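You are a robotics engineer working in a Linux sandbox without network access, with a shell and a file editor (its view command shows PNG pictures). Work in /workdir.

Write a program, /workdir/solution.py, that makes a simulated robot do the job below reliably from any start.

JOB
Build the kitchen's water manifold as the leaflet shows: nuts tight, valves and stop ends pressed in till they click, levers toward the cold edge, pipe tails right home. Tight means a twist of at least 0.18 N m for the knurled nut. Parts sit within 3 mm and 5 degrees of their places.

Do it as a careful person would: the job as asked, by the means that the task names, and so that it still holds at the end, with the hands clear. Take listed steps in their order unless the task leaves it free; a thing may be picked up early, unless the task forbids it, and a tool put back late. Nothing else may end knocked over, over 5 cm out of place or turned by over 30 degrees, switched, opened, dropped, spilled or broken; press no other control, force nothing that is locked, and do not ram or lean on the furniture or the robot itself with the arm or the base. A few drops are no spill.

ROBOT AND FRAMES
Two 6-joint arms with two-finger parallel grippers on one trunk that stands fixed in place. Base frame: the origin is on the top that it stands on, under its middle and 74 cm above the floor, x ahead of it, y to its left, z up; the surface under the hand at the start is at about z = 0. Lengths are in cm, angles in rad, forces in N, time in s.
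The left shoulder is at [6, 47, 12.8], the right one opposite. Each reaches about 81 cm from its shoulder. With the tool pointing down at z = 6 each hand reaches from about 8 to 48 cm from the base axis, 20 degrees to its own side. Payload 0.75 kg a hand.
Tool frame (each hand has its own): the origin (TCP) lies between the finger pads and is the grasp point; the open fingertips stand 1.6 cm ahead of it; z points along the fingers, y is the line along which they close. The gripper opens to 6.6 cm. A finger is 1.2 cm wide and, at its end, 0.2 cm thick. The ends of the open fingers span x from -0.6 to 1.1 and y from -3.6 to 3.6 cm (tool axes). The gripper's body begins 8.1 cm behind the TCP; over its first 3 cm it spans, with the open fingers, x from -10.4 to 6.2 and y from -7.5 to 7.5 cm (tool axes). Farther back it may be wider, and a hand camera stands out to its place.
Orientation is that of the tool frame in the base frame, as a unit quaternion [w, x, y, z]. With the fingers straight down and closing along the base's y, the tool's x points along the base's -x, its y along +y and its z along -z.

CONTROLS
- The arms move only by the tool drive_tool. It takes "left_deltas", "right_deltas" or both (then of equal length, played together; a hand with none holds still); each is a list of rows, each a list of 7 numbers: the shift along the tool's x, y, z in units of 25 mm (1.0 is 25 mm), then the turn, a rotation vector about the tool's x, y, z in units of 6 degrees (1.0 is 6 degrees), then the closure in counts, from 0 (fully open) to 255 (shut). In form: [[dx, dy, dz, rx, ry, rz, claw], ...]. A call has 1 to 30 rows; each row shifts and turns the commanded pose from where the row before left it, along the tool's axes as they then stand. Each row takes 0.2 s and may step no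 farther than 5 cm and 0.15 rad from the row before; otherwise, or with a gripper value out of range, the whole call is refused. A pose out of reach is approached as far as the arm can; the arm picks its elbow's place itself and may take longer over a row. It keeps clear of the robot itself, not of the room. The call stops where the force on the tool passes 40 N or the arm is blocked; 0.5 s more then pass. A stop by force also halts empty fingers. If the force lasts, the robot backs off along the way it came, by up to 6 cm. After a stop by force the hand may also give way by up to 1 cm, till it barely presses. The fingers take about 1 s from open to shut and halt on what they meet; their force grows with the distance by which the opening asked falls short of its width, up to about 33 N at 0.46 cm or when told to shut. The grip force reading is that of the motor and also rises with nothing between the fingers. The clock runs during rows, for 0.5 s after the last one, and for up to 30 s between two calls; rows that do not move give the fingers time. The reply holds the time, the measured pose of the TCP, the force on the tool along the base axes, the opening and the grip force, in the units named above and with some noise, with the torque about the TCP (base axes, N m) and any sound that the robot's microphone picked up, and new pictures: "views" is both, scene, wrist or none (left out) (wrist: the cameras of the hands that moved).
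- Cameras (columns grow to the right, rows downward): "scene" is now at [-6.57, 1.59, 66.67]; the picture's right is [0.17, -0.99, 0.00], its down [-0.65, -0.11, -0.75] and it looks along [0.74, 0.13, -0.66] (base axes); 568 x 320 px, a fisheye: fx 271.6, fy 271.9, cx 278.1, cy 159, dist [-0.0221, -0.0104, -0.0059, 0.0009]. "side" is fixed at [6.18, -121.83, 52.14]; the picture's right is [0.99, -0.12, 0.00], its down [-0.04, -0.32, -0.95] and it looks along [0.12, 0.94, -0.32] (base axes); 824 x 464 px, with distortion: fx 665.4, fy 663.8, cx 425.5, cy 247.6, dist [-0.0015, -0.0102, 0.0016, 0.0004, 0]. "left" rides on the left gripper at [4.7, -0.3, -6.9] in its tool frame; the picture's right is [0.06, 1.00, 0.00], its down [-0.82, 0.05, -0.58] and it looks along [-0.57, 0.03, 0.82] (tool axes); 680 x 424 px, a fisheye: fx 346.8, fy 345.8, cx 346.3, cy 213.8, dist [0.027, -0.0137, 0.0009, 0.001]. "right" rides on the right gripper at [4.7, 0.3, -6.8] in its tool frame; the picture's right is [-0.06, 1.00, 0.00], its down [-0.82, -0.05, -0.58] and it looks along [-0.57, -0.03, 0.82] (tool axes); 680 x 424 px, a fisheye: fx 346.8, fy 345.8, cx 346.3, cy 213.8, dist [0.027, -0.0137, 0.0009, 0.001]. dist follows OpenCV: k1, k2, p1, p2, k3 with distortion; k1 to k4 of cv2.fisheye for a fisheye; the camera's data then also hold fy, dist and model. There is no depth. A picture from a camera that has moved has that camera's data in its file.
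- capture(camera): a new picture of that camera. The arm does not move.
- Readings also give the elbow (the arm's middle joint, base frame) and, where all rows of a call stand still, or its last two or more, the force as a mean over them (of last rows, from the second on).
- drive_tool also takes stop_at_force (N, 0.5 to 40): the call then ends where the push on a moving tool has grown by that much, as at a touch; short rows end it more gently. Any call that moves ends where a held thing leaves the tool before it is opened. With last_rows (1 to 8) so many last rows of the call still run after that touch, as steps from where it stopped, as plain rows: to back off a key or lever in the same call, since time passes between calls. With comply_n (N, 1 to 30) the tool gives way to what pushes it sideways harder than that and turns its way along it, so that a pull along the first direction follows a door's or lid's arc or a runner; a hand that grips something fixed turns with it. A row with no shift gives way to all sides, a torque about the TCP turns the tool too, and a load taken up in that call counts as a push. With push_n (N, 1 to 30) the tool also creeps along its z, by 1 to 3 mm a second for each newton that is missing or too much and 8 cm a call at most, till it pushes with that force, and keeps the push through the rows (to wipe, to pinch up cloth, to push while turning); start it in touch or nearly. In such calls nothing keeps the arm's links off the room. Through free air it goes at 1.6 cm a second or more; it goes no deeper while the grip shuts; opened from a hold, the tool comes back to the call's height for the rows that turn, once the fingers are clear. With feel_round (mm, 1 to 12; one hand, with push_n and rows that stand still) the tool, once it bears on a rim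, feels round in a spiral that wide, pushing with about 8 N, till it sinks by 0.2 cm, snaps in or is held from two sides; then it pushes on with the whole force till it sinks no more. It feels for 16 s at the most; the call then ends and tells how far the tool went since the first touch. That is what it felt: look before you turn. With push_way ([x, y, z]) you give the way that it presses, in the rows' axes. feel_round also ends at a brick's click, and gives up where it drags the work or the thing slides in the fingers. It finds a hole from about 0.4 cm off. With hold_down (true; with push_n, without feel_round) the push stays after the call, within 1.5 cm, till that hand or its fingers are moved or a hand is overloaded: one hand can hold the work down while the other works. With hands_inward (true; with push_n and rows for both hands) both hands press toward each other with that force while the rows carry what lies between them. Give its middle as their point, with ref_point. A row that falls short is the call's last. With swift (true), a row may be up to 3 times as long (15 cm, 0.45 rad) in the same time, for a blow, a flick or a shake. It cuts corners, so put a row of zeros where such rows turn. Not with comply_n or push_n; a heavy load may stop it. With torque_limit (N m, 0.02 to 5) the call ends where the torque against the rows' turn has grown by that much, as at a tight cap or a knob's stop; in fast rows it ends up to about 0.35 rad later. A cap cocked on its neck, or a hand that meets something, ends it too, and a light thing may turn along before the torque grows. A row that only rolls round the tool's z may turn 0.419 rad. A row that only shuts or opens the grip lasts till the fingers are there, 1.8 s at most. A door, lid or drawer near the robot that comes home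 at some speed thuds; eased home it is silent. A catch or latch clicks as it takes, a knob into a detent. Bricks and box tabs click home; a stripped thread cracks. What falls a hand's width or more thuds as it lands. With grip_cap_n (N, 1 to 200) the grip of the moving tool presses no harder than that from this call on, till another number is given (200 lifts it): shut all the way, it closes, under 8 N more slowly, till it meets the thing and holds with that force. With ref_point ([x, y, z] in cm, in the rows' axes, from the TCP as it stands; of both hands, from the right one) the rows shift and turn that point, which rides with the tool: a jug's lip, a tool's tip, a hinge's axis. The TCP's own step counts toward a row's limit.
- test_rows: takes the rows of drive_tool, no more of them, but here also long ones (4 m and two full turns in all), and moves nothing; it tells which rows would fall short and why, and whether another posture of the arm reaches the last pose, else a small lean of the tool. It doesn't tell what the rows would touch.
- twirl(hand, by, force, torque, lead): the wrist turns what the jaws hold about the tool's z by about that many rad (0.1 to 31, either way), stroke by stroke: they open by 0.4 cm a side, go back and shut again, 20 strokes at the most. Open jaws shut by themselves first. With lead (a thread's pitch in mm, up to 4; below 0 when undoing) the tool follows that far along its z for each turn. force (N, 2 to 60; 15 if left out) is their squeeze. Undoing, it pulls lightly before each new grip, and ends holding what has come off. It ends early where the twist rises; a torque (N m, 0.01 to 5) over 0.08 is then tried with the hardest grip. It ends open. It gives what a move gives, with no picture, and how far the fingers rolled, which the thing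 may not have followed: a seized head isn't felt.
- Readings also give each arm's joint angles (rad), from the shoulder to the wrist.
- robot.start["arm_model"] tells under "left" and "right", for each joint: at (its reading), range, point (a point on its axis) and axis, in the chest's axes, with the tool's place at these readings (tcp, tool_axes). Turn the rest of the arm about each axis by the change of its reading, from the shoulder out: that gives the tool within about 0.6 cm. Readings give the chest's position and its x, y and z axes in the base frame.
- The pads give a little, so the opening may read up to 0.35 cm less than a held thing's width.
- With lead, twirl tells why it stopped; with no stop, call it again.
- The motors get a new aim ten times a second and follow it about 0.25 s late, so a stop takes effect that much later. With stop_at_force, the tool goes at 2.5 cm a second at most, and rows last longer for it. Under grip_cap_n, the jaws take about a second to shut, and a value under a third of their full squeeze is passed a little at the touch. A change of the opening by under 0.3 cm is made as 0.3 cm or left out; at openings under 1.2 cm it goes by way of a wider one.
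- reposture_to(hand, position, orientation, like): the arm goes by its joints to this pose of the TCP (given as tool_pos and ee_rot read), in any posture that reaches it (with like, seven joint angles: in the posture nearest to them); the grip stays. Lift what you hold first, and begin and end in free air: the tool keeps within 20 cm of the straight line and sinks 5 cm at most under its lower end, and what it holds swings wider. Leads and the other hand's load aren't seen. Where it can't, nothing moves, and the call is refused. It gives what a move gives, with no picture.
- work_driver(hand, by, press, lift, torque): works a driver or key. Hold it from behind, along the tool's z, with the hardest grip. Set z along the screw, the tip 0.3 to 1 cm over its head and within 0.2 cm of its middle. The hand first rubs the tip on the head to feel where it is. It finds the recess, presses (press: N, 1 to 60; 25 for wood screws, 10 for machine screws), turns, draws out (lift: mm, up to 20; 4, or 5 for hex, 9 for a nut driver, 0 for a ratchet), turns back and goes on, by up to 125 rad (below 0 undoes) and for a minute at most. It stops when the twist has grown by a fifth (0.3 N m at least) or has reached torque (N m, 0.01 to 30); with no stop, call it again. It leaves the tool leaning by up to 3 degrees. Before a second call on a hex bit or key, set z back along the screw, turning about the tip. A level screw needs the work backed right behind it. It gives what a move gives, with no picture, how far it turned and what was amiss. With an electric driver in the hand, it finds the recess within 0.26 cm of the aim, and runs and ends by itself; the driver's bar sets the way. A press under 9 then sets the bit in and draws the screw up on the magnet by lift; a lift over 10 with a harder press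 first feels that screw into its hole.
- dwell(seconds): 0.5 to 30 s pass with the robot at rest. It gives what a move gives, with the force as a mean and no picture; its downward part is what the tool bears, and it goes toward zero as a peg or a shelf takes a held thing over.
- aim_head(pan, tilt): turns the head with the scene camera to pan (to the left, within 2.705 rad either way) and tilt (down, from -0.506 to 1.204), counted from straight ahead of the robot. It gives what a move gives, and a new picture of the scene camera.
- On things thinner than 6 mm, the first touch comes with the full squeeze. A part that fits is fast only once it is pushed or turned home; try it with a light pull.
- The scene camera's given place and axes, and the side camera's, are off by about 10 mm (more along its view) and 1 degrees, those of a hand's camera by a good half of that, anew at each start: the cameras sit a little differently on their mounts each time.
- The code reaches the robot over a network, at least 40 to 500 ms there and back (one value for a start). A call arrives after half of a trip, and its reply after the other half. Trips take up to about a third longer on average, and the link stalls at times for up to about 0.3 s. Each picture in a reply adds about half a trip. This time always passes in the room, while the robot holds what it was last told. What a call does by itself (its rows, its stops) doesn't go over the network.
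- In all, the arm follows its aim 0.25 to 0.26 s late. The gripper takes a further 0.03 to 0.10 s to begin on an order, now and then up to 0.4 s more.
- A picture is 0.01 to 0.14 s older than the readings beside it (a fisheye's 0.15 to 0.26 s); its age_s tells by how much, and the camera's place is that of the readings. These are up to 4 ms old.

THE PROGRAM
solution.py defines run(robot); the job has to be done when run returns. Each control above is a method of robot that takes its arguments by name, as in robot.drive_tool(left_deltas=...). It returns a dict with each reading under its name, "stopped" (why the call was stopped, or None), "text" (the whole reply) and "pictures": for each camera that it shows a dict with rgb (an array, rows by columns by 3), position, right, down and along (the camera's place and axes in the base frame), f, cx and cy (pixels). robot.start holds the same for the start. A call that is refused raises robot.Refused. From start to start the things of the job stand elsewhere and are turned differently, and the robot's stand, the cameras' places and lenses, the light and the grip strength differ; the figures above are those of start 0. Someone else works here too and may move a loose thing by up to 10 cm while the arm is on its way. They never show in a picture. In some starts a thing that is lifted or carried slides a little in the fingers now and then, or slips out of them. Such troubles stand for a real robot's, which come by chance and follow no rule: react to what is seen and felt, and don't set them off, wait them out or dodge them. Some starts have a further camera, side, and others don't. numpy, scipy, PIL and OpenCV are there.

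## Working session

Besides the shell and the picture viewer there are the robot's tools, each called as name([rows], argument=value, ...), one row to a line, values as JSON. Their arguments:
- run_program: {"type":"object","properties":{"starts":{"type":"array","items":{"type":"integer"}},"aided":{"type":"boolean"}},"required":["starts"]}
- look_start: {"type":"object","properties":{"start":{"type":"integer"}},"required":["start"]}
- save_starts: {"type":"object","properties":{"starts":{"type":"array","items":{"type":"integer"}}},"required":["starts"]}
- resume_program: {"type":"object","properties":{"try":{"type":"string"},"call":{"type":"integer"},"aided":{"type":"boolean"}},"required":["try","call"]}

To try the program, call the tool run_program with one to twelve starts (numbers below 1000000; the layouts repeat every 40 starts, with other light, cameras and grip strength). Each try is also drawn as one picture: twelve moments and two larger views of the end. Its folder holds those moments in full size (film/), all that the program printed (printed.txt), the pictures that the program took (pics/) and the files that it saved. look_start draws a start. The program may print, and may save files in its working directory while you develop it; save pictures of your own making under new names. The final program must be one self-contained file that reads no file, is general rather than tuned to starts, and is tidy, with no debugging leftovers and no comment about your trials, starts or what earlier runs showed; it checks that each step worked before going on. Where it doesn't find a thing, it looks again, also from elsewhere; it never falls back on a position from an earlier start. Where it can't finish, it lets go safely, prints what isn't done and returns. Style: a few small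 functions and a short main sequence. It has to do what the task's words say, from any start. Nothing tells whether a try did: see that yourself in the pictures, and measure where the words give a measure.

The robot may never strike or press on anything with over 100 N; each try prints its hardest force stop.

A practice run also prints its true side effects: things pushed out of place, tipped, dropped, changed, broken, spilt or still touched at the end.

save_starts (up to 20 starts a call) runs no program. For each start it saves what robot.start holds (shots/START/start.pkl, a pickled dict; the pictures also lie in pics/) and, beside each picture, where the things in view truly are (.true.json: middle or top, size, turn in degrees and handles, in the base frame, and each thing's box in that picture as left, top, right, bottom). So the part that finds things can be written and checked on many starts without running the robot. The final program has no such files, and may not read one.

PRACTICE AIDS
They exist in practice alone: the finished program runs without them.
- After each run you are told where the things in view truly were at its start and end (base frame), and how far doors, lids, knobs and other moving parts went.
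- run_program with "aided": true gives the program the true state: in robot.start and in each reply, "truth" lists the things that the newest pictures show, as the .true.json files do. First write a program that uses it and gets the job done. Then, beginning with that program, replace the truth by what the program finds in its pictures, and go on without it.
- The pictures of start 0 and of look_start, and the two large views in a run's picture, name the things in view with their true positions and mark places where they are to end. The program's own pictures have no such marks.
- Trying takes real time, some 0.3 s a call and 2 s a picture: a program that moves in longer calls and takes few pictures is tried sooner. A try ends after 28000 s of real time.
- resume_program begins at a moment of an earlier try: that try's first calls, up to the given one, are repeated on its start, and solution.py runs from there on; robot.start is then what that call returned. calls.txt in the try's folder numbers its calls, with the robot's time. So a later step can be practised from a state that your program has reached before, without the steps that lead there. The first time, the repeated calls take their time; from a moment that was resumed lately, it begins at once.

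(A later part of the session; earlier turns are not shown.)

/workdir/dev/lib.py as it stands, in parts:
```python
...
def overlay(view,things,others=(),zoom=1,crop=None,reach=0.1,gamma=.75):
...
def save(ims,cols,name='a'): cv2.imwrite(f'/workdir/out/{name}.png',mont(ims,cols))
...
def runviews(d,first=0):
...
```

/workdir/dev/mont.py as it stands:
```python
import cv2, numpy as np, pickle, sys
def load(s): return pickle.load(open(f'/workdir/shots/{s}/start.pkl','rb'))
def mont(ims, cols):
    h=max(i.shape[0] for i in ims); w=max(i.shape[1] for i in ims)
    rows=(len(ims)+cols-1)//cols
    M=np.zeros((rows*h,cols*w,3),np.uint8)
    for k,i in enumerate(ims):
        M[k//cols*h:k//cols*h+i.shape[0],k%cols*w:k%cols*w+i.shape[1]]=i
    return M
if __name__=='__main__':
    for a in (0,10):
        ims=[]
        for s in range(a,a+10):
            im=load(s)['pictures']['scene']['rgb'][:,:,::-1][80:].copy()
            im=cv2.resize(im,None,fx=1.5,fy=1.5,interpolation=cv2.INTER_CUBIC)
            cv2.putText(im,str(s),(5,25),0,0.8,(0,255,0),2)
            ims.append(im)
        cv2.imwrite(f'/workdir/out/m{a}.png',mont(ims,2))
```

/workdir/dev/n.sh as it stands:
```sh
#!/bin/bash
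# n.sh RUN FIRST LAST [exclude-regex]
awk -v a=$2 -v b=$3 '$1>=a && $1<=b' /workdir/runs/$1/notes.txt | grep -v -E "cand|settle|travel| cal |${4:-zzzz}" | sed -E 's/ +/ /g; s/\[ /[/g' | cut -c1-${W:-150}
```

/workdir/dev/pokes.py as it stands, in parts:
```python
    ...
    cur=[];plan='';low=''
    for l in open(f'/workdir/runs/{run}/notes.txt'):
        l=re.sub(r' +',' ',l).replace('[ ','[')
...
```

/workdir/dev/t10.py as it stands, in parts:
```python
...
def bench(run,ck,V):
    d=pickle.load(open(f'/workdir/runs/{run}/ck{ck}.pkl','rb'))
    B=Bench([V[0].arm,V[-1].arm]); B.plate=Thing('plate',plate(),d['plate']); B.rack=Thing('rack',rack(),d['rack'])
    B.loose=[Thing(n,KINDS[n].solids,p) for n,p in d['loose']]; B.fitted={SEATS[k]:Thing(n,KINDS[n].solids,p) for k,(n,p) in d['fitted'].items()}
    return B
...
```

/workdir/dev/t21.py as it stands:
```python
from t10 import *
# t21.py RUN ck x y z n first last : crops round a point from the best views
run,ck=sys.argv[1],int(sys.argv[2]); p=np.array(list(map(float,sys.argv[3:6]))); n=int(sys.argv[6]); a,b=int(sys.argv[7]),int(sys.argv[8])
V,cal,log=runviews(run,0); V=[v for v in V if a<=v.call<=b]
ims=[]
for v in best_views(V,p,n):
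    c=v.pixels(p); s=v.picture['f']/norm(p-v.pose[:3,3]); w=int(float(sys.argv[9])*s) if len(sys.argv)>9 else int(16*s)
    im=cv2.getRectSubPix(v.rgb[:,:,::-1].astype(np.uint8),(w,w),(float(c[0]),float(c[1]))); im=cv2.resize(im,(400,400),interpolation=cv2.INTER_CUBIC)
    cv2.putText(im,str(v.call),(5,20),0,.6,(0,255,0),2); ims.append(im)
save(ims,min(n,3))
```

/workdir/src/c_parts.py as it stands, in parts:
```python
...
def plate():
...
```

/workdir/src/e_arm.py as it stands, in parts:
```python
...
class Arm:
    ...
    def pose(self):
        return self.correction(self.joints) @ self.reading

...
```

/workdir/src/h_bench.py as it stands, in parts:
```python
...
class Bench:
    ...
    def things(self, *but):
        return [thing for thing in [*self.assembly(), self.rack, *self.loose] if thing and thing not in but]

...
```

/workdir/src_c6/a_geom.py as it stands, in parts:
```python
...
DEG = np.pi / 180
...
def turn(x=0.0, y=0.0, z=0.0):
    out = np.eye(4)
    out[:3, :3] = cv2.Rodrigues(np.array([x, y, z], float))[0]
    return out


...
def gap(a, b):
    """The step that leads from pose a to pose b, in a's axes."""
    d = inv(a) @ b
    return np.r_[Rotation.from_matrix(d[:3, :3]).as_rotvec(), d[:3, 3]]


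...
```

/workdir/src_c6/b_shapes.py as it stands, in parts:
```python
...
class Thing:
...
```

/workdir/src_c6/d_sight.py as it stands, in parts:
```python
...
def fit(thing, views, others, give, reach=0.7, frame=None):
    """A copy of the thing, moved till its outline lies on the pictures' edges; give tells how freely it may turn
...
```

```bash
cd /workdir/dev; python t21.py 027_start45 1660 24.4 -0.1 7 12 1365 1661 12; W=130 ./n.sh 027_start45 1611 1661
```

```text
1611 locate plate 0.71 962 [-0.03 0.01 -0. 0.05 -0.03 0.05] [0.05 -0.03]
1611 RESULT pipe -2.4 -4.0 0.82 51 [0.14 0. -3.44 0.09 0.14 0.05]
1611 checkpoint 19 t=3028 cpu=221
1611 plan pipe 0.1 right lean 0.4 [24.44 -0.08 8.33] False
1614 spot pipe 0.64 51 [-0.65 -0.56 1.03 0.14 -0.05 -0.03]
1622 gripped 1.35 [0.09 -0.36 -0.19 -0.11 0.1 0.06] [-0.01 -0.41 -0.18 -0.06 0.09 0.26]
1625 held 0.76 130 [-0.09 0.68 0.04 -0.02 -0.04 -0.22]
1625 locate plate 0.68 886 [0.05 -0.06 0. -0.03 -0.01 0. ] [-0.03 -0.01]
1625 mouth 0.72 67 [0.1 -0.03 0. ]
1627 held 0.73 122 [-0.07 0.22 0.03 0.02 -0.01 0.02]
1627 locate plate 0.66 965 [0.08 0.05 0.04 0.02 -0.01 0.01] [0.02 -0.01]
1627 mouth 0.74 71 [-0.04 -0. -0. ]
1632 lower 0.0 [0.34 0.03 0.39 -0.1 0.15 2.5 ] [6.1 19.8 3.1] 
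1633 lower 0.0 [0.55 -0.32 0.37 0.01 0.22 2.25] [3.6 12.5 2. ] 
1634 lower 0.0 [0.53 -0.44 0.36 0.04 0.22 2.25] [4.4 14.2 5. ] 
1635 lower 4.0 [0.67 -0.11 0.36 -0.06 0.24 2.19] [-4.2 -11. -1.8] 
1638 held 0.74 122 [0.12 -0.03 0.12 -0. 0.03 -0.02]
1638 locate plate 0.67 969 [0.05 0. -0.02 -0.01 0.01 -0.03] [-0.01 0.01]
1638 mouth 0.75 72 [0.02 -0. -0. ]
1640 lower 0.0 [0.08 -0.34 -0.11 0.07 -0.05 2.72] [0.6 4.7 4.2] 
1641 lower 0.0 [0.09 -0.34 -0.13 0.12 -0.03 2.42] [1.8 5.5 4.9] 
1642 lower 0.0 [0.2 -0.35 -0.16 0.11 -0.01 2. ] [3. 7.6 6.3] 
1643 lower 0.0 [0.33 -0.25 -0.02 0.07 0.01 1.59] [1.7 7.1 4.8] 
1644 lower 0.0 [0.32 -0.36 -0.04 0.08 0.03 1.28] [0.8 6.2 3.8] 
1645 lower 0.0 [0.42 -0.38 -0.07 0.07 0.01 0.92] [2.1 7.2 4.1] 
1646 lower 0.0 [0.42 -0.49 -0.08 0.09 0.05 0.8 ] [1.3 4.9 3.6] 
1647 lower 0.0 [0.41 -0.49 -0.09 0.1 0.02 0.63] [-0.4 4.1 4.9] 
1648 lower 0.0 [0.42 -0.49 -0.09 0.1 0.04 0.52] [0.3 3.4 5.2] 
1649 lower 0.0 [0.41 -0.49 -0.11 0.08 0.01 0.26] [1. 5.8 4.3] 
1650 lower 0.0 [0.53 -0.5 -0.12 0.07 0.06 0.15] [0.4 3.5 4.8] 
1651 lower 0.0 [0.53 -0.5 -0.12 0.1 0.05 0.11] [-0.1 4.5 6.3] 
1652 lower 4.0 [0.54 -0.38 -0.11 0.06 0.04 0.1 ] [-4.7 -11.1 -2.1] 
1653 poke 16.0 [0.01 0.01 0.09] [-1.2 0. 13.5] False held
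1654 poke 19.0 [0. 0. 0.08] [-4.2 -9.3 11. ] False held
1655 poke 22.0 [0. 0.01 0.08] [-2. -3.5 16.3] False held
1656 poke 25.0 [-0.01 0.03 0.02] [3. 8.7 23. ] False held
1660 locate plate 0.7 988 [-0.12 -0.08 -0.05 0.03 -0.02 0.03] [0.02 -0.02]
1660 RESULT pipe 2.4 -4.0 0.82 51 [0.1 0.2 0.13 0.1 0.14 -0.07]
1660 checkpoint 20 t=3106 cpu=225
```

View /workdir/out/a.png

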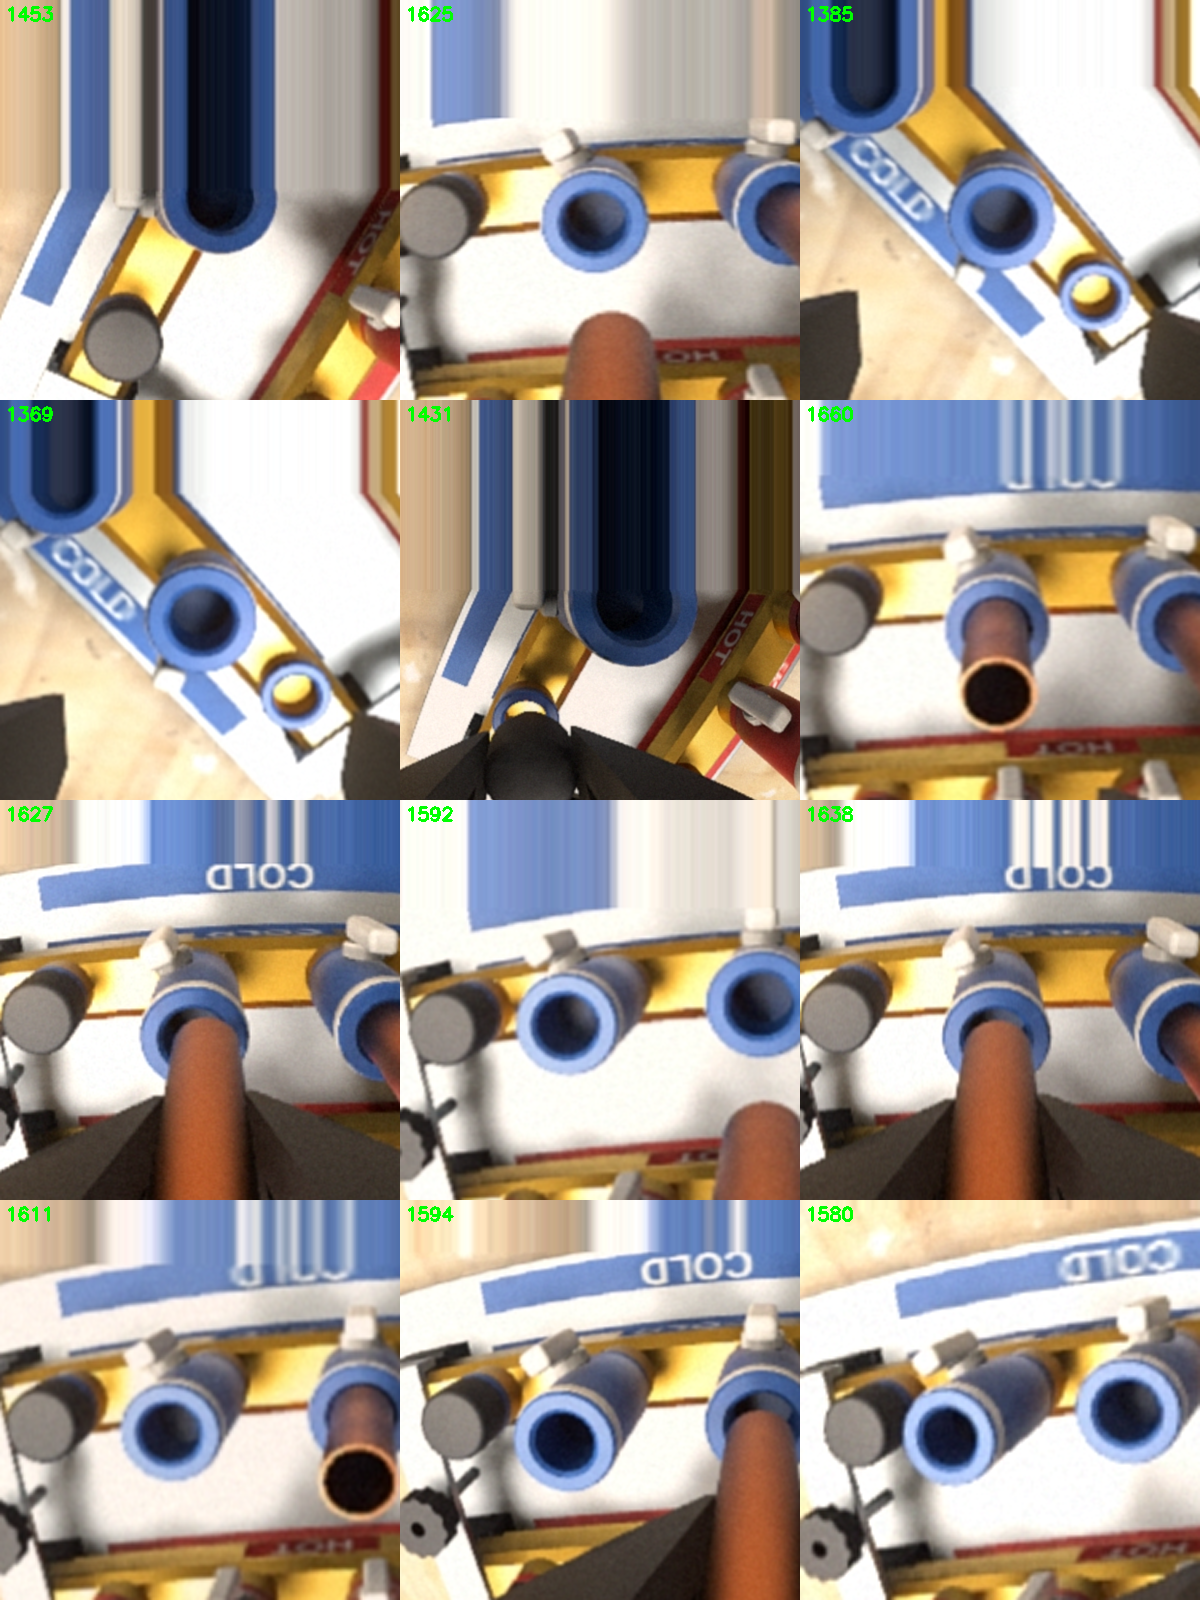

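```bash
cd /workdir/dev; W=130 ./n.sh 027_start45 1320 1385 "lower|poke"; cat t6.py; python - <<'E'
from lib import *
V,cal,log=runviews('027_start45',1319)
print([(v.call,v.arm.side) for v in V if v.call<1386])
ims=[cv2.putText(np.ascontiguousarray(v.rgb[:,:,::-1].astype(np.uint8)),str(v.call),(5,20),0,.6,(0,255,0),2) for v in V if 1320<v.call<1360]
save(ims,2)
E
```

```text
1320 locate plate 0.73 854 [-0. 0.03 -0.09 0. 0.01 0.03] [0. 0.01]
1320 RESULT blue valve -2.4 -4.0 0.79 89 [0.03 0.94 1.12 0.09 -0.05 0.08]
1320 checkpoint 11 t=2481 cpu=182
1320 plan blue valve 2.51 right lean 42.62 [32. 0. 22.] True
1323 spot blue valve 0.83 88 [-1.45 2.39 1.96 -0.13 -0.02 0.06]
1327 gripped 1.35 [0.06 -0.08 0. -0.04 0.08 -0.04] [0.01 0.26 -0.57 0.07 0.12 0.11]
1330 held 0.54 152 [0.25 2.67 -0. 0.01 -0.03 -0.18]
1335 offered 0.71 150 [0.43 -4.11 1.63 -0.45 -0.18 0.14]
1339 gripped 2.39 [0.09 -0.11 0.36 -0.04 0.08 -0.02] [-0.17 -0.1 0.51 0.02 0.15 0.02]
1344 plan blue valve 0.0 left lean 0.19 [24.37 -0.01 4.3 ] False
1346 held 0.73 234 [-0.31 -1.16 -0.05 0.01 -0.02 0.35]
1346 locate plate 0.69 290 [0.19 -0.09 0.33 -0.09 -0. -0.04] [-0.06 -0.01]
1348 held 0.81 226 [0.16 0.76 0.01 0.02 0.02 -0.01]
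1348 locate plate 0.79 386 [-0.17 0.03 -0. 0.05 0.02 -0.09] [0.04 0.02]
1369 locate plate 0.68 456 [-0.16 -0.08 -0.09 -0.01 0.01 0.06] [-0.01 0.01]
1369 RESULT blue valve 2.4 -4.0 0.67 102 [-1.2 -0.06 2.76 0.01 -0.03 0.72]
1385 locate plate 0.74 462 [0.07 0.11 0.16 -0. -0.03 0.01] [-0. -0.03]
1385 RESULT blue valve 2.4 -4.0 0.66 95 [-1.01 0.16 0.56 -0.01 -0.04 0.33]
1385 checkpoint 12 t=2614 cpu=196
1385 plan stop end 0.85 right lean 7.7 [31.5 6. 4.19] False
from lib import *
V,cal,log=runviews(sys.argv[1],0); calls=[int(a) for a in sys.argv[3:]]; f=float(sys.argv[2])
V=[v for v in V if v.call in calls]
ims=[cv2.resize(v.rgb[:,:,::-1].astype(np.uint8),None,fx=f,fy=f,interpolation=cv2.INTER_AREA) for v in V]
for v,im in zip(V,ims): cv2.putText(im,str(v.call),(5,20),0,.6,(0,255,0),2)
save(ims,3 if f<.8 else 2)
[(1320, 'right'), (1323, 'right'), (1330, 'right'), (1335, 'left'), (1346, 'left'), (1348, 'left'), (1369, 'left'), (1385, 'left')]
```

View /workdir/out/a.png

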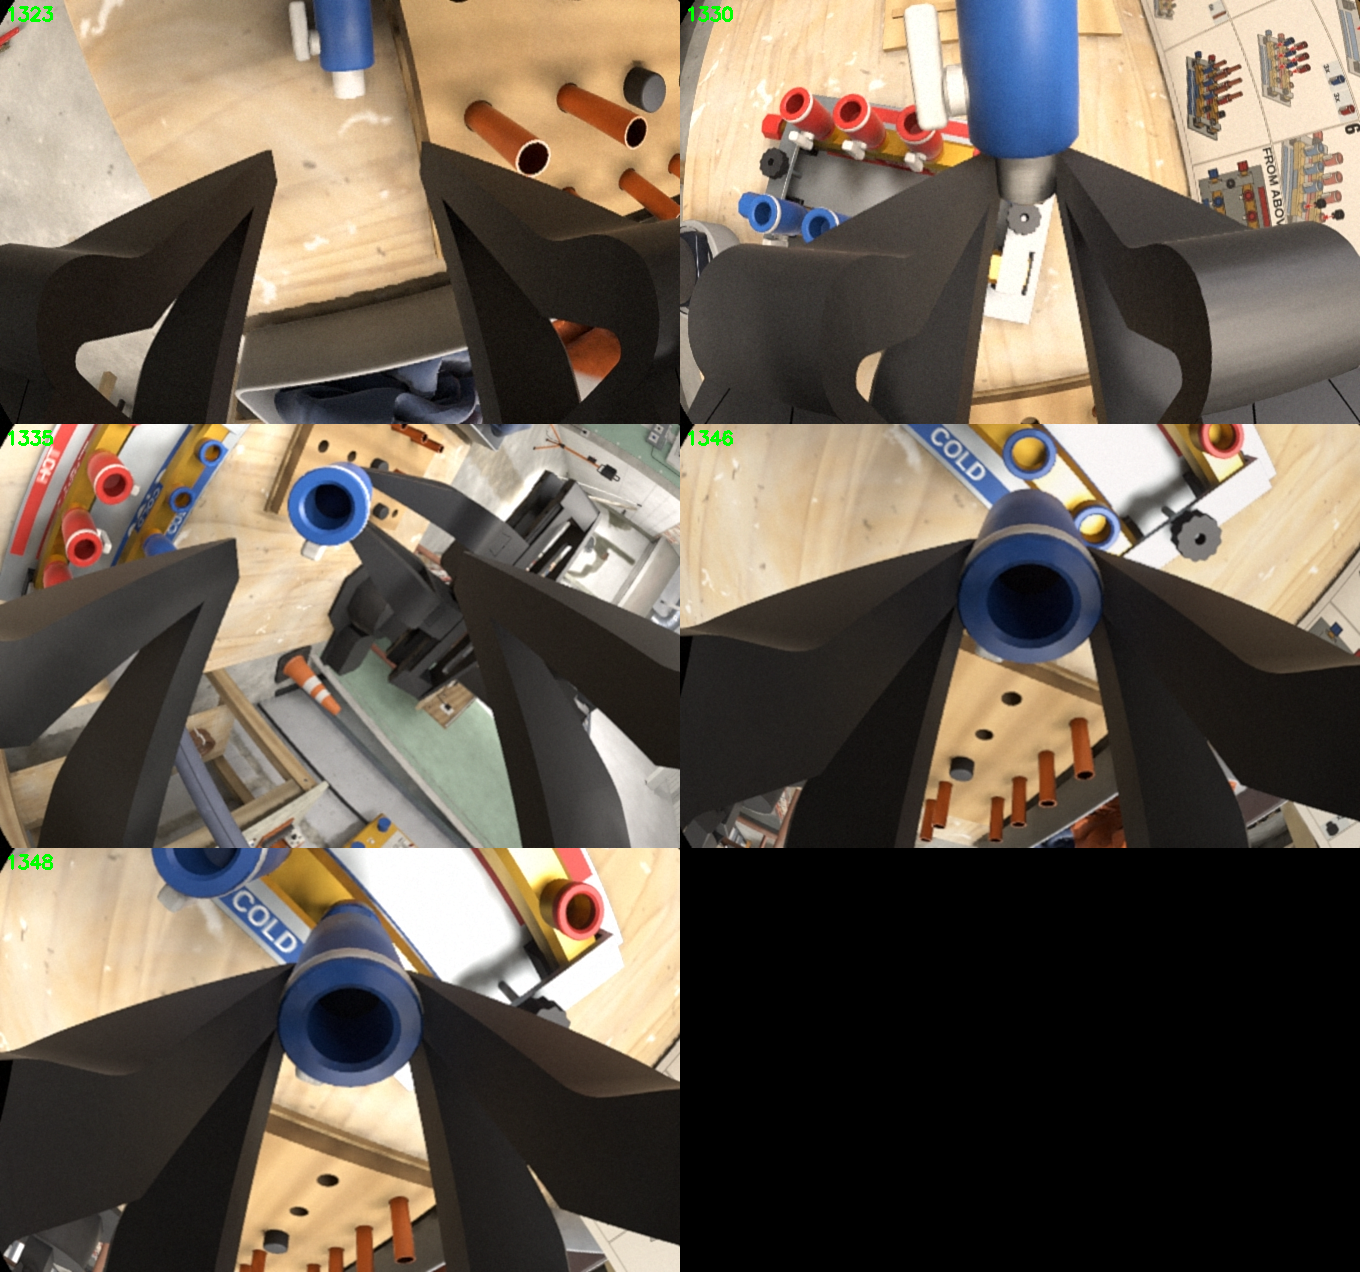

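```bash
cd /workdir; ls runs | tail -30; ls runs/027_start45 | grep -v "^ck"; cat dev/t10.py; cat runs/027_start45/printed.txt; tail -3 runs/027_start45/calls.txt
```

```text
017_start0
017_start7
018_start6
019_start0
019_start6
020_start0
020_start6
021_start0
022_start6
023_start6
024_start0
024_start17
024_start29
024_start6
025_start6
026_start0
026_start17
026_start29
026_start6
026_start8
027_start41
027_start42
027_start43
027_start44
027_start45
027_start46
027_start48
027_start50
027_start57
027_start69
cal.pkl
calls.txt
film
film.png
log.pkl
notes.txt
pics
printed.txt
solution.py
from lib import *
import lib,time
rng=np.random.default_rng(0)
def bench(run,ck,V):
    d=pickle.load(open(f'/workdir/runs/{run}/ck{ck}.pkl','rb'))
    B=Bench([V[0].arm,V[-1].arm]); B.plate=Thing('plate',plate(),d['plate']); B.rack=Thing('rack',rack(),d['rack'])
    B.loose=[Thing(n,KINDS[n].solids,p) for n,p in d['loose']]; B.fitted={SEATS[k]:Thing(n,KINDS[n].solids,p) for k,(n,p) in d['fitted'].items()}
    return B
def test(B,v):
    p=apply(v.tool,(0,0,9)); 
    for part in sorted(B.loose,key=lambda t:norm(middle(t)-p))[:(5 if v.arm.side=='right' else 1)]:
        give=(0.02, 0.02, 0.2, 0.6, 0.6, 0.12); O=B.things(part)
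        t0=time.time(); f=fit(part,[v],O,give); a=agreement(f,v,O); dt=time.time()-t0
        bad=[]
        for k in range(25):
            d=rng.uniform(.8,5); an=rng.uniform(0,6.28)
            g=fit(part.at(shift(d*np.cos(an),d*np.sin(an))@part.pose@turn(z=rng.normal()*.3)),[v],O,give)
            if norm(g.pose[:3,3]-f.pose[:3,3])>.25: bad.append((g.support,agreement(g,v,O),norm(g.pose[:3,3]-f.pose[:3,3])))
        bad=np.array(bad); k=np.argsort(-bad[:,0]*bad[:,1])[:3]
        print(v.call,part.name,'%.2f %.2f %.2fs'%(f.support,a,dt),'bad',bad[k].round(2).tolist())
if __name__=='__main__':
    V,cal,log=runviews('020_start6',0); print([v.call for v in V if v.call>60])
    for ck in 60,91,117,146,172:
        test(bench('020_start6',ck,V),[v for v in V if v.call>ck][0])
    V,cal,log=runviews('022',0)
    test(bench('022_start6',308,V),[v for v in V if v.call+172==313][0])
Trying again: the hot manifold does not go in
Trying again: the hot manifold does not go in
Trying again: the cold manifold does not go in
Trying again: the cold manifold does not go in
Trying again: the cold manifold does not go in
Trying again: the cold manifold does not go in
Trying again: the blue valve does not go in
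The manifold is built.
calls 1667 cpu 226
1665 3114.4 s drive_tool
1666 3115.3 s reposture_to
1667 3120.0 s drive_tool
```

```bash
cd /workdir/dev; cat > t22.py <<'E'
from t10 import *
import re
def levers(part,view,others,angles):
    out=[]
    body=Thing('body',part.solids[:4],part.pose)
    for a in angles:
        lever=Thing('lever',part.solids[4:6],part.pose@turn(z=a*DEG))
        s=fit(lever,[view],[body,*others],(1e-3,1e-3,.15,.03,.03,.03),0.35)
        out.append((gap(part.pose,s.pose)[2]/DEG,s.support,s.seen,s))
    return out
if __name__=='__main__':
  ims=[]
  for run in sys.argv[1:]:
    V,cal,log=runviews(run,0)
    for l in open(f'/workdir/runs/{run}/notes.txt'):
        m=re.match(r'(\d+) RESULT (\w+ valve) (\S+) (\S+)',l)
        if not m: continue
        c=int(m[1])
        try: B=bench(run,c,V)
        except FileNotFoundError: continue
        v=[v for v in V if v.call==c][0]
        ps=[t for s,t in B.fitted.items() if s.name==m[2] and s.x==float(m[3])]
        if not ps: continue
        part=ps[0]; part.pose=part.pose@turn(z=-gap(B.plate.pose,part.pose)[2])
        r=levers(part,v,B.things(part),range(-36,37,9))
        print(run,c,m[2],m[3],' '.join('%.0f:%.2f/%d'%x[:3] for x in r))
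        best=max(r,key=lambda x:x[1])
        im=overlay(v,[best[3]],[Thing('body',part.solids[:4],part.pose)]+B.things(part),zoom=2,crop=(260,260)); cv2.putText(im,str(c),(5,20),0,.6,(0,255,0),2); ims.append(im)
  save(ims,6)
E
python t22.py 027_start45 027_start69 027_start42 026_start0 026_start17
```

```text
027_start45 947 red valve -7.2 -36:0.00/1 -27:0.00/0 -18:0.00/0 -9:0.00/0 0:0.00/0 9:0.00/0 18:0.00/0 27:0.00/0 36:0.00/0
027_start45 988 red valve -2.4 -36:0.05/15 -22:0.09/18 -18:0.21/19 1:0.44/20 1:0.48/20 1:0.48/20 19:0.13/18 26:0.10/15 37:0.10/16
027_start45 1047 red valve 2.4 -29:0.14/16 -28:0.10/15 -18:0.09/18 -1:0.52/20 -0:0.48/20 -0:0.48/20 18:0.10/16 22:0.10/16 43:0.14/16
027_start45 1163 blue valve -7.2 -35:0.07/9 -23:0.07/9 -16:0.17/7 -1:0.55/6 -0:0.45/6 10:0.31/8 15:0.15/8 27:0.25/11 33:0.18/12
027_start45 1320 blue valve -2.4 -36:0.10/5 -26:0.25/3 -18:0.29/2 -8:0.17/1 -0:0.14/2 8:0.29/2 16:0.29/2 27:0.22/4 32:0.11/4
027_start45 1385 blue valve 2.4 -45:0.33/10 -26:0.20/10 -24:0.27/10 -4:0.06/11 1:0.07/9 10:0.13/10 23:0.46/8 23:0.38/8 38:0.07/10
027_start69 517 red valve -7.2 -41:0.09/6 -25:0.12/11 -17:0.18/12 -0:0.71/16 -0:0.71/16 0:0.71/16 16:0.30/18 23:0.12/20 34:0.14/23
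027_start69 669 red valve -2.4 -40:0.13/18 -29:0.10/15 -19:0.18/12 -9:0.13/10 1:0.62/8 1:0.62/8 16:0.25/11 27:0.12/12 34:0.18/17
027_start69 711 blue valve -7.2 -35:0.08/7 -28:0.09/6 -13:0.20/5 -3:0.30/5 0:0.33/4 1:0.33/4 14:0.18/6 30:0.15/8 40:0.19/11
027_start69 756 red valve 2.4 -37:0.07/9 -28:0.00/6 -16:0.10/5 -1:0.33/4 -1:0.33/4 1:0.30/5 15:0.20/5 30:0.17/7 35:0.23/8
027_start69 785 blue valve -2.4 -34:0.08/7 -27:0.00/6 -16:0.12/3 -8:0.25/3 -1:0.33/4 8:0.12/3 19:0.25/3 25:0.10/5 33:0.18/6
027_start69 848 blue valve 2.4 -36:0.12/12 -27:0.27/10 -18:0.15/8 -8:0.33/7 1:0.58/7 2:0.58/7 16:0.23/8 29:0.12/12 35:0.18/12
027_start42 648 blue valve -7.2 -29:0.25/3 -27:0.22/4 -16:0.11/4 -8:0.29/2 -0:0.00/0 9:0.00/0 18:0.00/0 28:0.25/3 36:0.30/5
027_start42 790 blue valve -2.4 -36:0.25/11 -25:0.08/7 -17:0.33/7 -1:0.40/5 -1:0.40/5 6:0.20/5 16:0.25/7 24:0.09/6 36:0.00/10
027_start42 835 red valve -7.2 -36:0.00/3 -28:0.00/4 -19:0.09/6 -8:0.14/2 1:0.17/1 9:0.00/0 18:0.00/0 27:0.00/0 36:0.00/0
027_start42 865 red valve -2.4 -36:0.33/4 -25:0.29/2 -18:0.00/0 -9:0.00/0 -0:0.00/0 9:0.00/0 18:0.00/0 27:0.00/1 33:0.14/2
027_start42 934 red valve 2.4 -36:0.00/0 -27:0.00/0 -18:0.00/0 -9:0.00/0 0:0.00/0 9:0.00/0 18:0.00/0 27:0.00/0 36:0.00/0
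027_start42 1042 blue valve 2.4 -35:0.27/6 -28:0.33/4 -17:0.14/2 -9:0.17/1 -2:0.00/2 9:0.17/1 18:0.00/0 25:0.12/3 37:0.30/5
```

View /workdir/out/a.png

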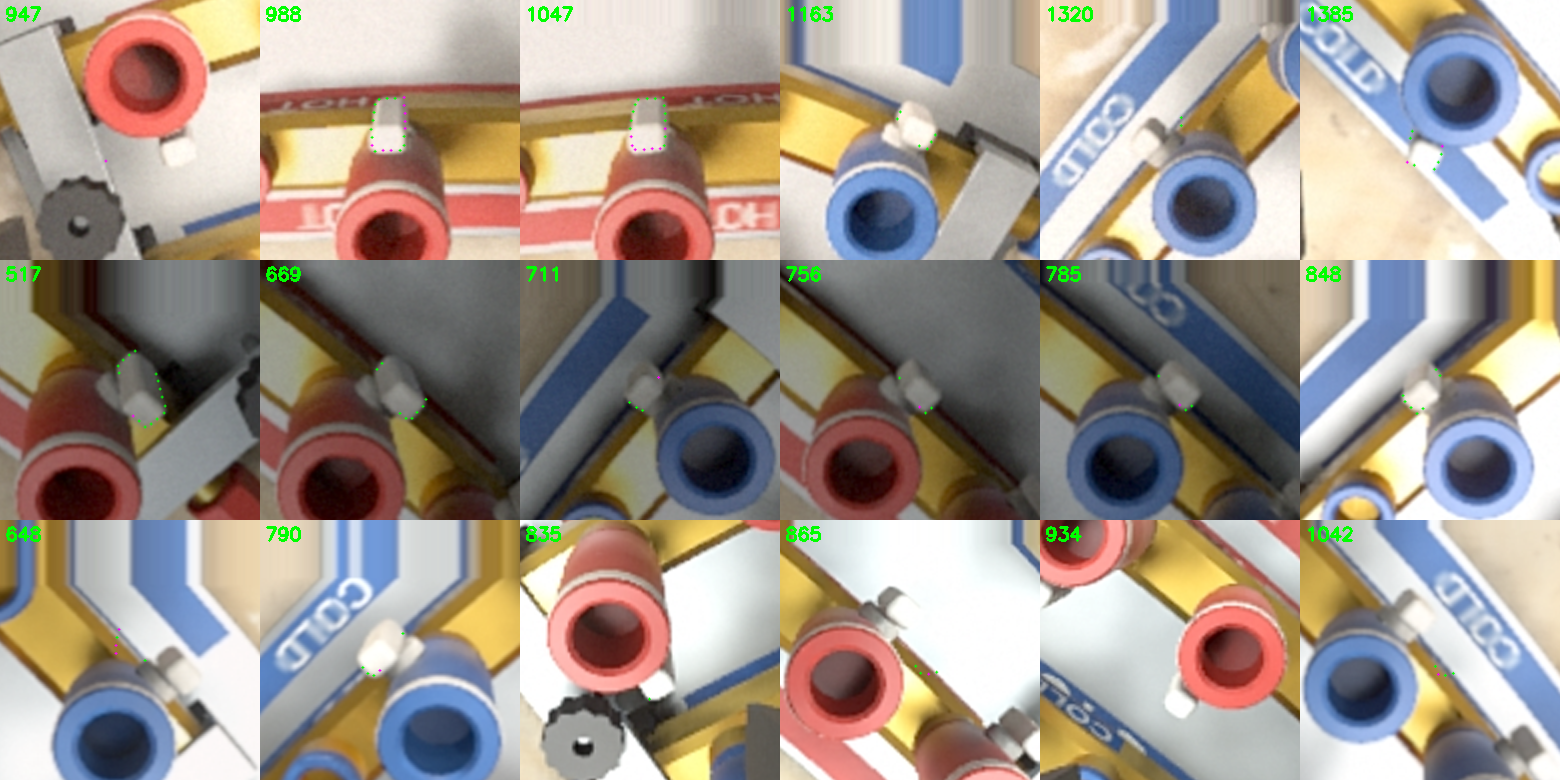

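```bash
cd /workdir/dev; grep -E "RESULT|MISHAP|^[0-9]+ plan|SURVEY" ../runs/027_start42/notes.txt | sed -E 's/ +/ /g' | cut -c1-120
```

```text
58 SURVEY missing {}
58 plan cold manifold 0.94 left lean 8.0 [23.01 13.31 1.4 ] False
96 RESULT cold manifold 0 -4.0 0.9 227 [-0.24 0.04 0.06 0.02 -0.02 -0.05]
96 plan hot manifold 0.1 left lean 0.42 [22.29 5.4 1.43] False
160 RESULT hot manifold 0 4.0 0.94 219 [ 0.17 0.36 -0.19 -0. -0.01 -0.02]
160 plan clamp 0.12 left lean 0.37 [33.38 8.45 3.15] False
174 MISHAP the clamp has slid in the fingers
178 plan clamp 0.12 left lean 5.02 [33.41 8.35 3.12] False
221 MISHAP the clamp has slid in the fingers
225 plan clamp 0.4 left lean 9.76 [33.41 8.39 3.15] False
228 MISHAP the clamp has slid in the fingers
232 plan clamp 0.66 left lean 4.19 [33.41 8.39 3.15] False
253 RESULT clamp -10.8 0 0.84 50 [ 0.01 -0.06 0.87 -0.08 -0.02 0.04]
253 plan clamp 0.12 left lean 0.35 [11.86 10.09 3.03] False
323 RESULT clamp 10.8 0 0.88 43 [ 0. 0.1 -0.7 0.02 -0.02 -0.1 ]
323 plan nut 0.01 left lean 0.25 [33.29 8.59 4.5 ] False
450 RESULT nut -10.8 0 0.67 50 [-0.39 -0.2 0.2 0.01 0.17 0.65]
450 plan nut 0.02 left lean 0.25 [11.89 10.14 4.49] False
561 RESULT nut 10.8 0 0.64 50 [-0.28 0.13 -6.71 0.04 0.11 0.49]
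561 plan blue valve 1.61 left lean 15.88 [30.03 12.96 4.3 ] False
595 RESULT blue valve -7.2 -4.0 0.79 126 [-0.96 0.29 -6.76 -0.04 -0.09 0.09]
595 MISHAP the blue valve is not square
632 SURVEY missing {}
632 plan blue valve 0.06 left lean 0.32 [30.1 12.85 4.33] False
648 RESULT blue valve -7.2 -4.0 0.75 101 [-0.34 0.1 -2.83 0.01 -0.08 0.16]
648 plan blue valve 2.03 right lean 24.07 [25.3 13.19 4.28] False
677 MISHAP the blue valve has slid in the fingers
681 plan blue valve 1.72 right lean 34.79 [25.45 13.21 4.3 ] False
701 MISHAP the blue valve has slid in the fingers
705 plan blue valve 1.43 right lean 26.5 [25.5 13.17 4.16] False
730 RESULT blue valve -2.4 -4.0 0.74 112 [ 0.4 1.37 -5.75 -0.05 0.12 0.15]
730 MISHAP the blue valve is not square
768 SURVEY missing {}
768 plan blue valve 0.71 left lean 7.12 [25.44 13.09 4.2 ] False
790 RESULT blue valve -2.4 -4.0 0.77 113 [-0.39 0.09 -1.03 -0.01 -0.06 0.07]
790 plan red valve 0.46 right lean 8.37 [29.5 4.91 4.31] False
835 RESULT red valve -7.2 4.0 0.82 115 [ 0.32 -0.23 0.57 0.07 0.08 0.3 ]
835 plan red valve 0.2 right lean 0.56 [24.81 5.18 4.16] False
865 RESULT red valve -2.4 4.0 0.86 80 [-0.29 -1.03 1.39 0.07 -0.02 0.26]
865 plan red valve 2.51 left lean 46.65 [32. 0. 22.] True
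894 plan red valve 0.02 right lean 0.27 [19.99 5.53 4.11] False
920 RESULT red valve 2.4 4.0 0.88 102 [-0.26 0.33 -1.28 -0.05 0.02 0.69]
934 RESULT red valve 2.4 4.0 0.93 86 [-0.72 0.4 2.23 -0.06 -0. 0.31]
934 plan blue valve 4.28 right lean 44.34 [32. 0. 22.] True
942 MISHAP the fingers missed the blue valve
979 SURVEY missing {}
979 plan blue valve 5.16 right lean 58.65 [32. 0. 22.] True
1006 plan blue valve 0.02 left lean 0.95 [20.67 13.55 4.33] False
1029 RESULT blue valve 2.4 -4.0 0.76 105 [-0.73 -0.17 -3.72 0.03 -0.16 0.73]
1042 RESULT blue valve 2.4 -4.0 0.82 97 [-0.3 -0.2 0.58 0.01 -0.11 0.4 ]
1042 plan stop end 1.67 right lean 15.96 [15.66 13.94 4.13] False
1071 MISHAP the plate is not where it was
1108 SURVEY missing {'stop end': 1}
1108 plan stop end 0.75 right lean 7.95 [13.9 11.55 4.13] False
1140 RESULT stop end 7.2 -4.0 0.87 41 [-0.06 0.19 -0.69 0.01 0.01 0.01]
1140 MISHAP no stop end is to be had
1178 SURVEY missing {'stop end': 1}
1178 MISHAP no stop end is to be had
1213 SURVEY missing {'stop end': 1}
1213 MISHAP no stop end is to be had
1247 SURVEY missing {'stop end': 1}
1247 MISHAP no stop end is to be had
1281 SURVEY missing {'stop end': 1}
1281 MISHAP no stop end is to be had
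1315 SURVEY missing {'stop end': 1}
1315 MISHAP no stop end is to be had
1349 SURVEY missing {'stop end': 1}
1349 MISHAP no stop end is to be had
1383 SURVEY missing {}
1383 MISHAP no stop end is to be had
1417 SURVEY missing {'stop end': 1}
1417 MISHAP no stop end is to be had
```

View /workdir/runs/027_start42/film.png

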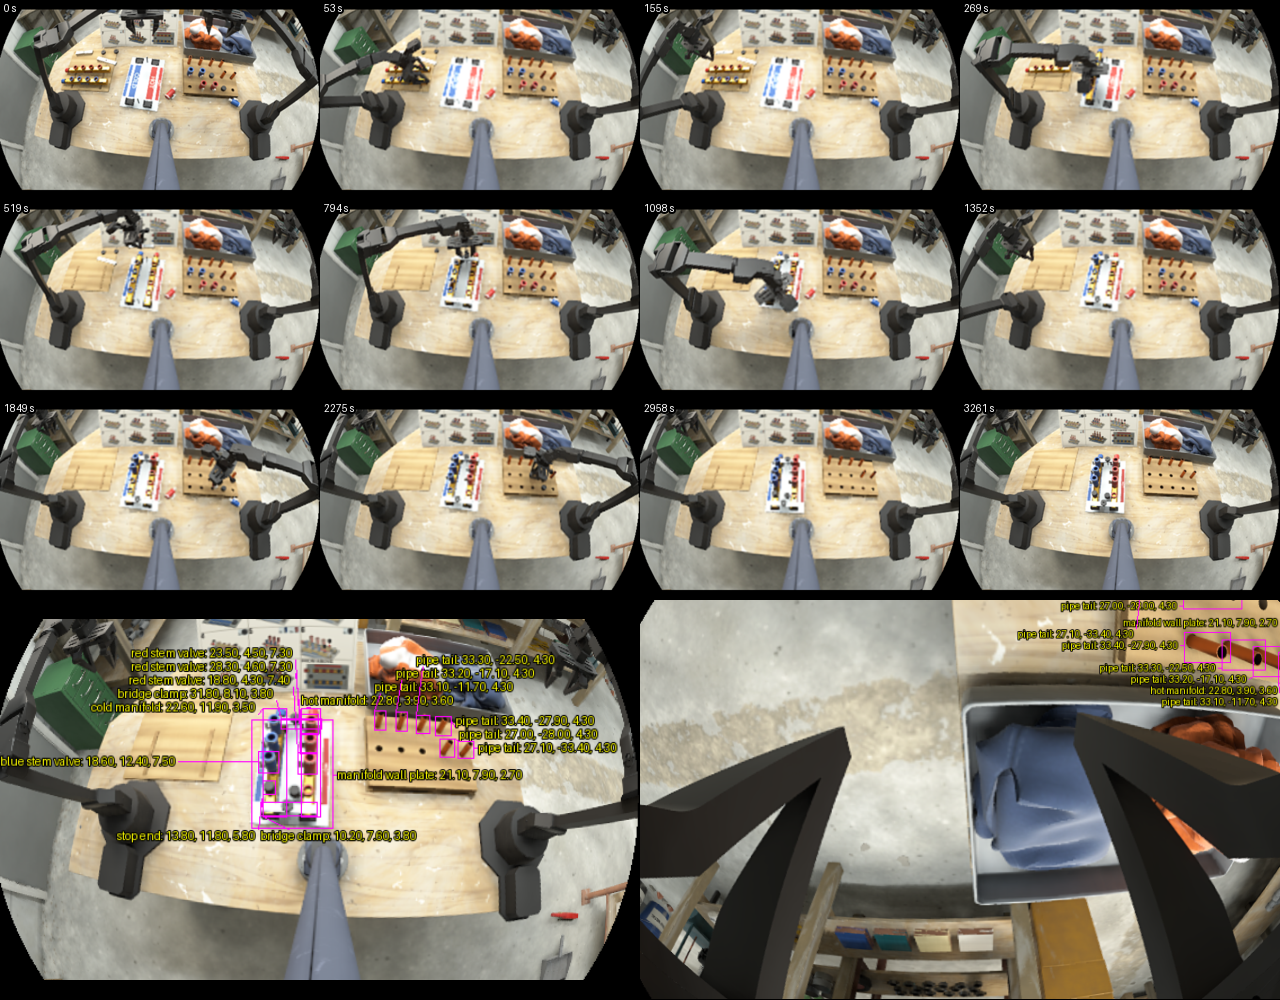

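```bash
cd /workdir/dev; W=120 ./n.sh 027_start42 1042 1072; python t6.py 027_start42 .66 1053 1055 1067 1069 1070 1071; grep -n "travel" ../runs/027_start42/notes.txt | awk -F: '{split($2,a," "); if(a[1]>=1042 && a[1]<=1072) print $2}'
```

```text
1042 locate plate 0.72 812 [-0.04 0.13 0.05 -0.01 -0.01 0.01] [-0.01 -0.01]
1042 RESULT blue valve 2.4 -4.0 0.82 97 [-0.3 -0.2 0.58 0.01 -0.11 0.4 ]
1042 checkpoint 12 t=2252 cpu=213
1042 plan stop end 1.67 right lean 15.96 [15.66 13.94 4.13] False
1047 spot stop end 0.9 43 [0.06 0.03 -0.6 -0.05 0.06 -0.01]
1054 gripped 2.21 [-0.04 -0.24 -0.62 -0.08 0.01 -0.11] [0.13 -0.61 -0.3 -0.24 0.15 -0.08]
1058 held 0.89 61 [0.34 -3.19 -0.31 0.04 -0.04 -0.04]
1058 locate plate 0.68 498 [-0.17 0.19 -0.56 -0.18 -0.01 0.07] [-0.14 -0.01]
1060 held 0.86 58 [-0.04 -0.91 0.15 0.03 0.03 -0.05]
1060 locate plate 0.53 488 [0.18 0.24 0.03 -0.01 -0. -0.11] [-0.01 -0. ]
1066 lower 0.0 [0.55 1.28 0.26 2.6 -5.41 0.18] [-3.3 -23.6 2.3] 
1067 poke 16.0 [-0.17 -1.29 0.2 ] [-6.6 -32.6 10.9] False held
1071 locate plate 0.14 751 [-0.02 -0.02 -1.62 -0.04 0.07 -0.11] [-0.03 0.04]
1071 MISHAP the plate is not where it was
1071 checkpoint 12 t=2315 cpu=217
1043   travel left [34. 52. 27.] 0 16.0
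1046   travel right [ 26.61 -24.54  12.93] 0 16.0
1056   travel right [15.85 12.82 13.72] 3 29.0
1072   travel left [34. 52. 27.] 0 3.0
```

View /workdir/out/a.png

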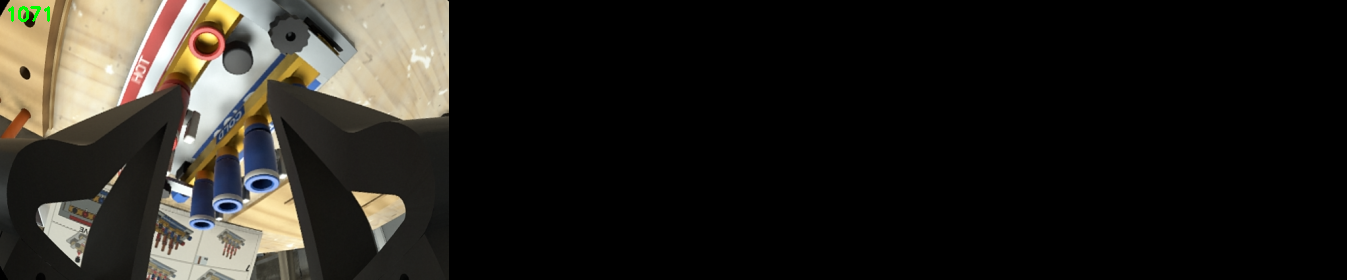

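```bash
cd /workdir/dev; cat j.py; python j.py 027_start42 right 1057 1071; awk '$1>=1058 && $1<=1067' ../runs/027_start42/notes.txt | grep settle | sed -E 's/ +/ /g'; python t6.py 027_start42 1 1058 1060
```

```text
import pickle,sys,numpy as np
np.set_printoptions(precision=2,suppress=True,linewidth=200)
run,side,a,b=sys.argv[1],sys.argv[2],int(sys.argv[3]),int(sys.argv[4])
L=pickle.load(open(f'/workdir/runs/{run}/log.pkl','rb'))
off=int(sys.argv[5]) if len(sys.argv)>5 else 0
for i in range(a,b+1):
    n,kw,r=L[i-off]
    rows=kw.get(side+'_deltas')
    print(i,n[:5],len(rows) if rows else '-',rows[-1][-1] if rows else '', np.array(r[side+'_tool_pos']),np.delete(r[side+'_joint angles'],2),np.array(r[side+'_force']).round(0),np.array(r[side+'_wrist_torque']),r[side+'_opening'],(r['stopped'] or '')[:60])
1057 drive 30 255 [15.56 13.01 14.79] [ 1.47  0.89  0.45 -0.17  1.57  0.74] [ -2. -19.  -5.] [0.2  0.01 0.02] 2.21 
1058 drive 1 255 [15.57 13.06 14.77] [ 1.47  0.89  0.45 -0.17  1.58  0.74] [ -2. -20.  -5.] [0.24 0.   0.06] 2.21 
1059 drive 2 255 [15.64 12.95 12.77] [ 1.45  0.92  0.45 -0.13  1.58  0.75] [ 0. -1.  2.] [-0.19 -0.03  0.02] 2.21 
1060 drive 5 255 [15.75 13.22 10.24] [ 1.45  0.95  0.48 -0.13  1.54  0.76] [ -1. -16.  -3.] [-0.17 -0.02 -0.04] 2.21 
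1061 drive 3 255 [15.86 13.78 10.52] [ 1.45  1.03  0.32 -0.12  1.62  0.74] [ -1. -12.  -2.] [ 0.11 -0.09 -0.02] 2.21 
1062 drive 10 255 [15.67 13.61 13.88] [ 1.45  0.95  0.36 -0.12  1.61  0.73] [ 2. 18.  1.] [-0.26 -0.04 -0.01] 2.21 
1063 drive 11 255 [15.79 13.11  9.34] [ 1.45  0.95  0.49 -0.11  1.53  0.75] [ 3. 25.  2.] [-0.23  0.02 -0.09] 2.21 
1064 drive 10 255 [15.41 11.1   9.03] [ 1.45  0.8   0.8  -0.13  1.38  0.77] [ 2. 21.  0.] [-0.04 -0.05 -0.03] 2.24 
1065 drive 11 255 [14.5   4.33  7.85] [ 1.45  0.48  1.41 -0.12  1.04  0.79] [ 6. 32. -1.] [ 0.18 -0.17  0.14] 2.24 
1066 drive 12 255 [14.94  8.18  7.81] [ 1.45  0.65  1.11 -0.11  1.2   0.79] [ -3. -24.   2.] [0.05 0.09 0.08] 2.24 
1067 drive 2 255 [15.66 12.86  7.84] [ 1.45  1.    0.46 -0.12  1.57  0.8 ] [ -7. -33.  11.] [ 0.7  -0.68 -0.8 ] 2.24 
1068 drive 3 255 [14.75  6.98  5.32] [ 1.45  0.68  1.13 -0.11  1.23  0.82] [ 2. 17. -1.] [-0.28  0.02  0.01] 2.24 
1069 drive 2 124 [14.57  7.1   5.46] [ 1.45  0.68  1.14 -0.1   1.22  0.82] [ 2. 13. -3.] [-0.18  0.01  0.12] 3.4 
1070 drive 3 124 [14.42  6.51  8.21] [ 1.45  0.63  1.13 -0.1   1.28  0.82] [ 2.  8. -3.] [ 0.26 -0.03  0.04] 3.43 
1071 drive 5 124 [12.95  4.3  14.22] [ 1.47  0.49  1.16 -0.09  1.37  0.83] [ 2. 15.  3.] [-0.24 -0.04 -0.02] 3.43 
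1061 settle [ 0.04 -0.28 0.81] [ 0.02 4.43 -7.11 -0.02 3.86 -0.53] [0. 0. 0. 0. 0. 0.]
1062 settle [-0.12 -0.3 4.17] [-0.09 8.84 -9.52 -0.02 4.55 -0.13] [ 0.02 0. -7.11 -0.02 3.86 -0.53]
1063 settle [-0.06 -1.03 -0.37] [ 0.2 8.49 -17.31 -0.53 8.79 -1.16] [ -0.07 8.84 -16.63 -0.04 8.41 -0.66]
1064 settle [-0.41 -3.05 -0.67] [ -0.09 17.49 -35.02 0.27 17.44 -2.42] [ 0.13 17.33 -33.94 -0.57 17.2 -1.81]
```

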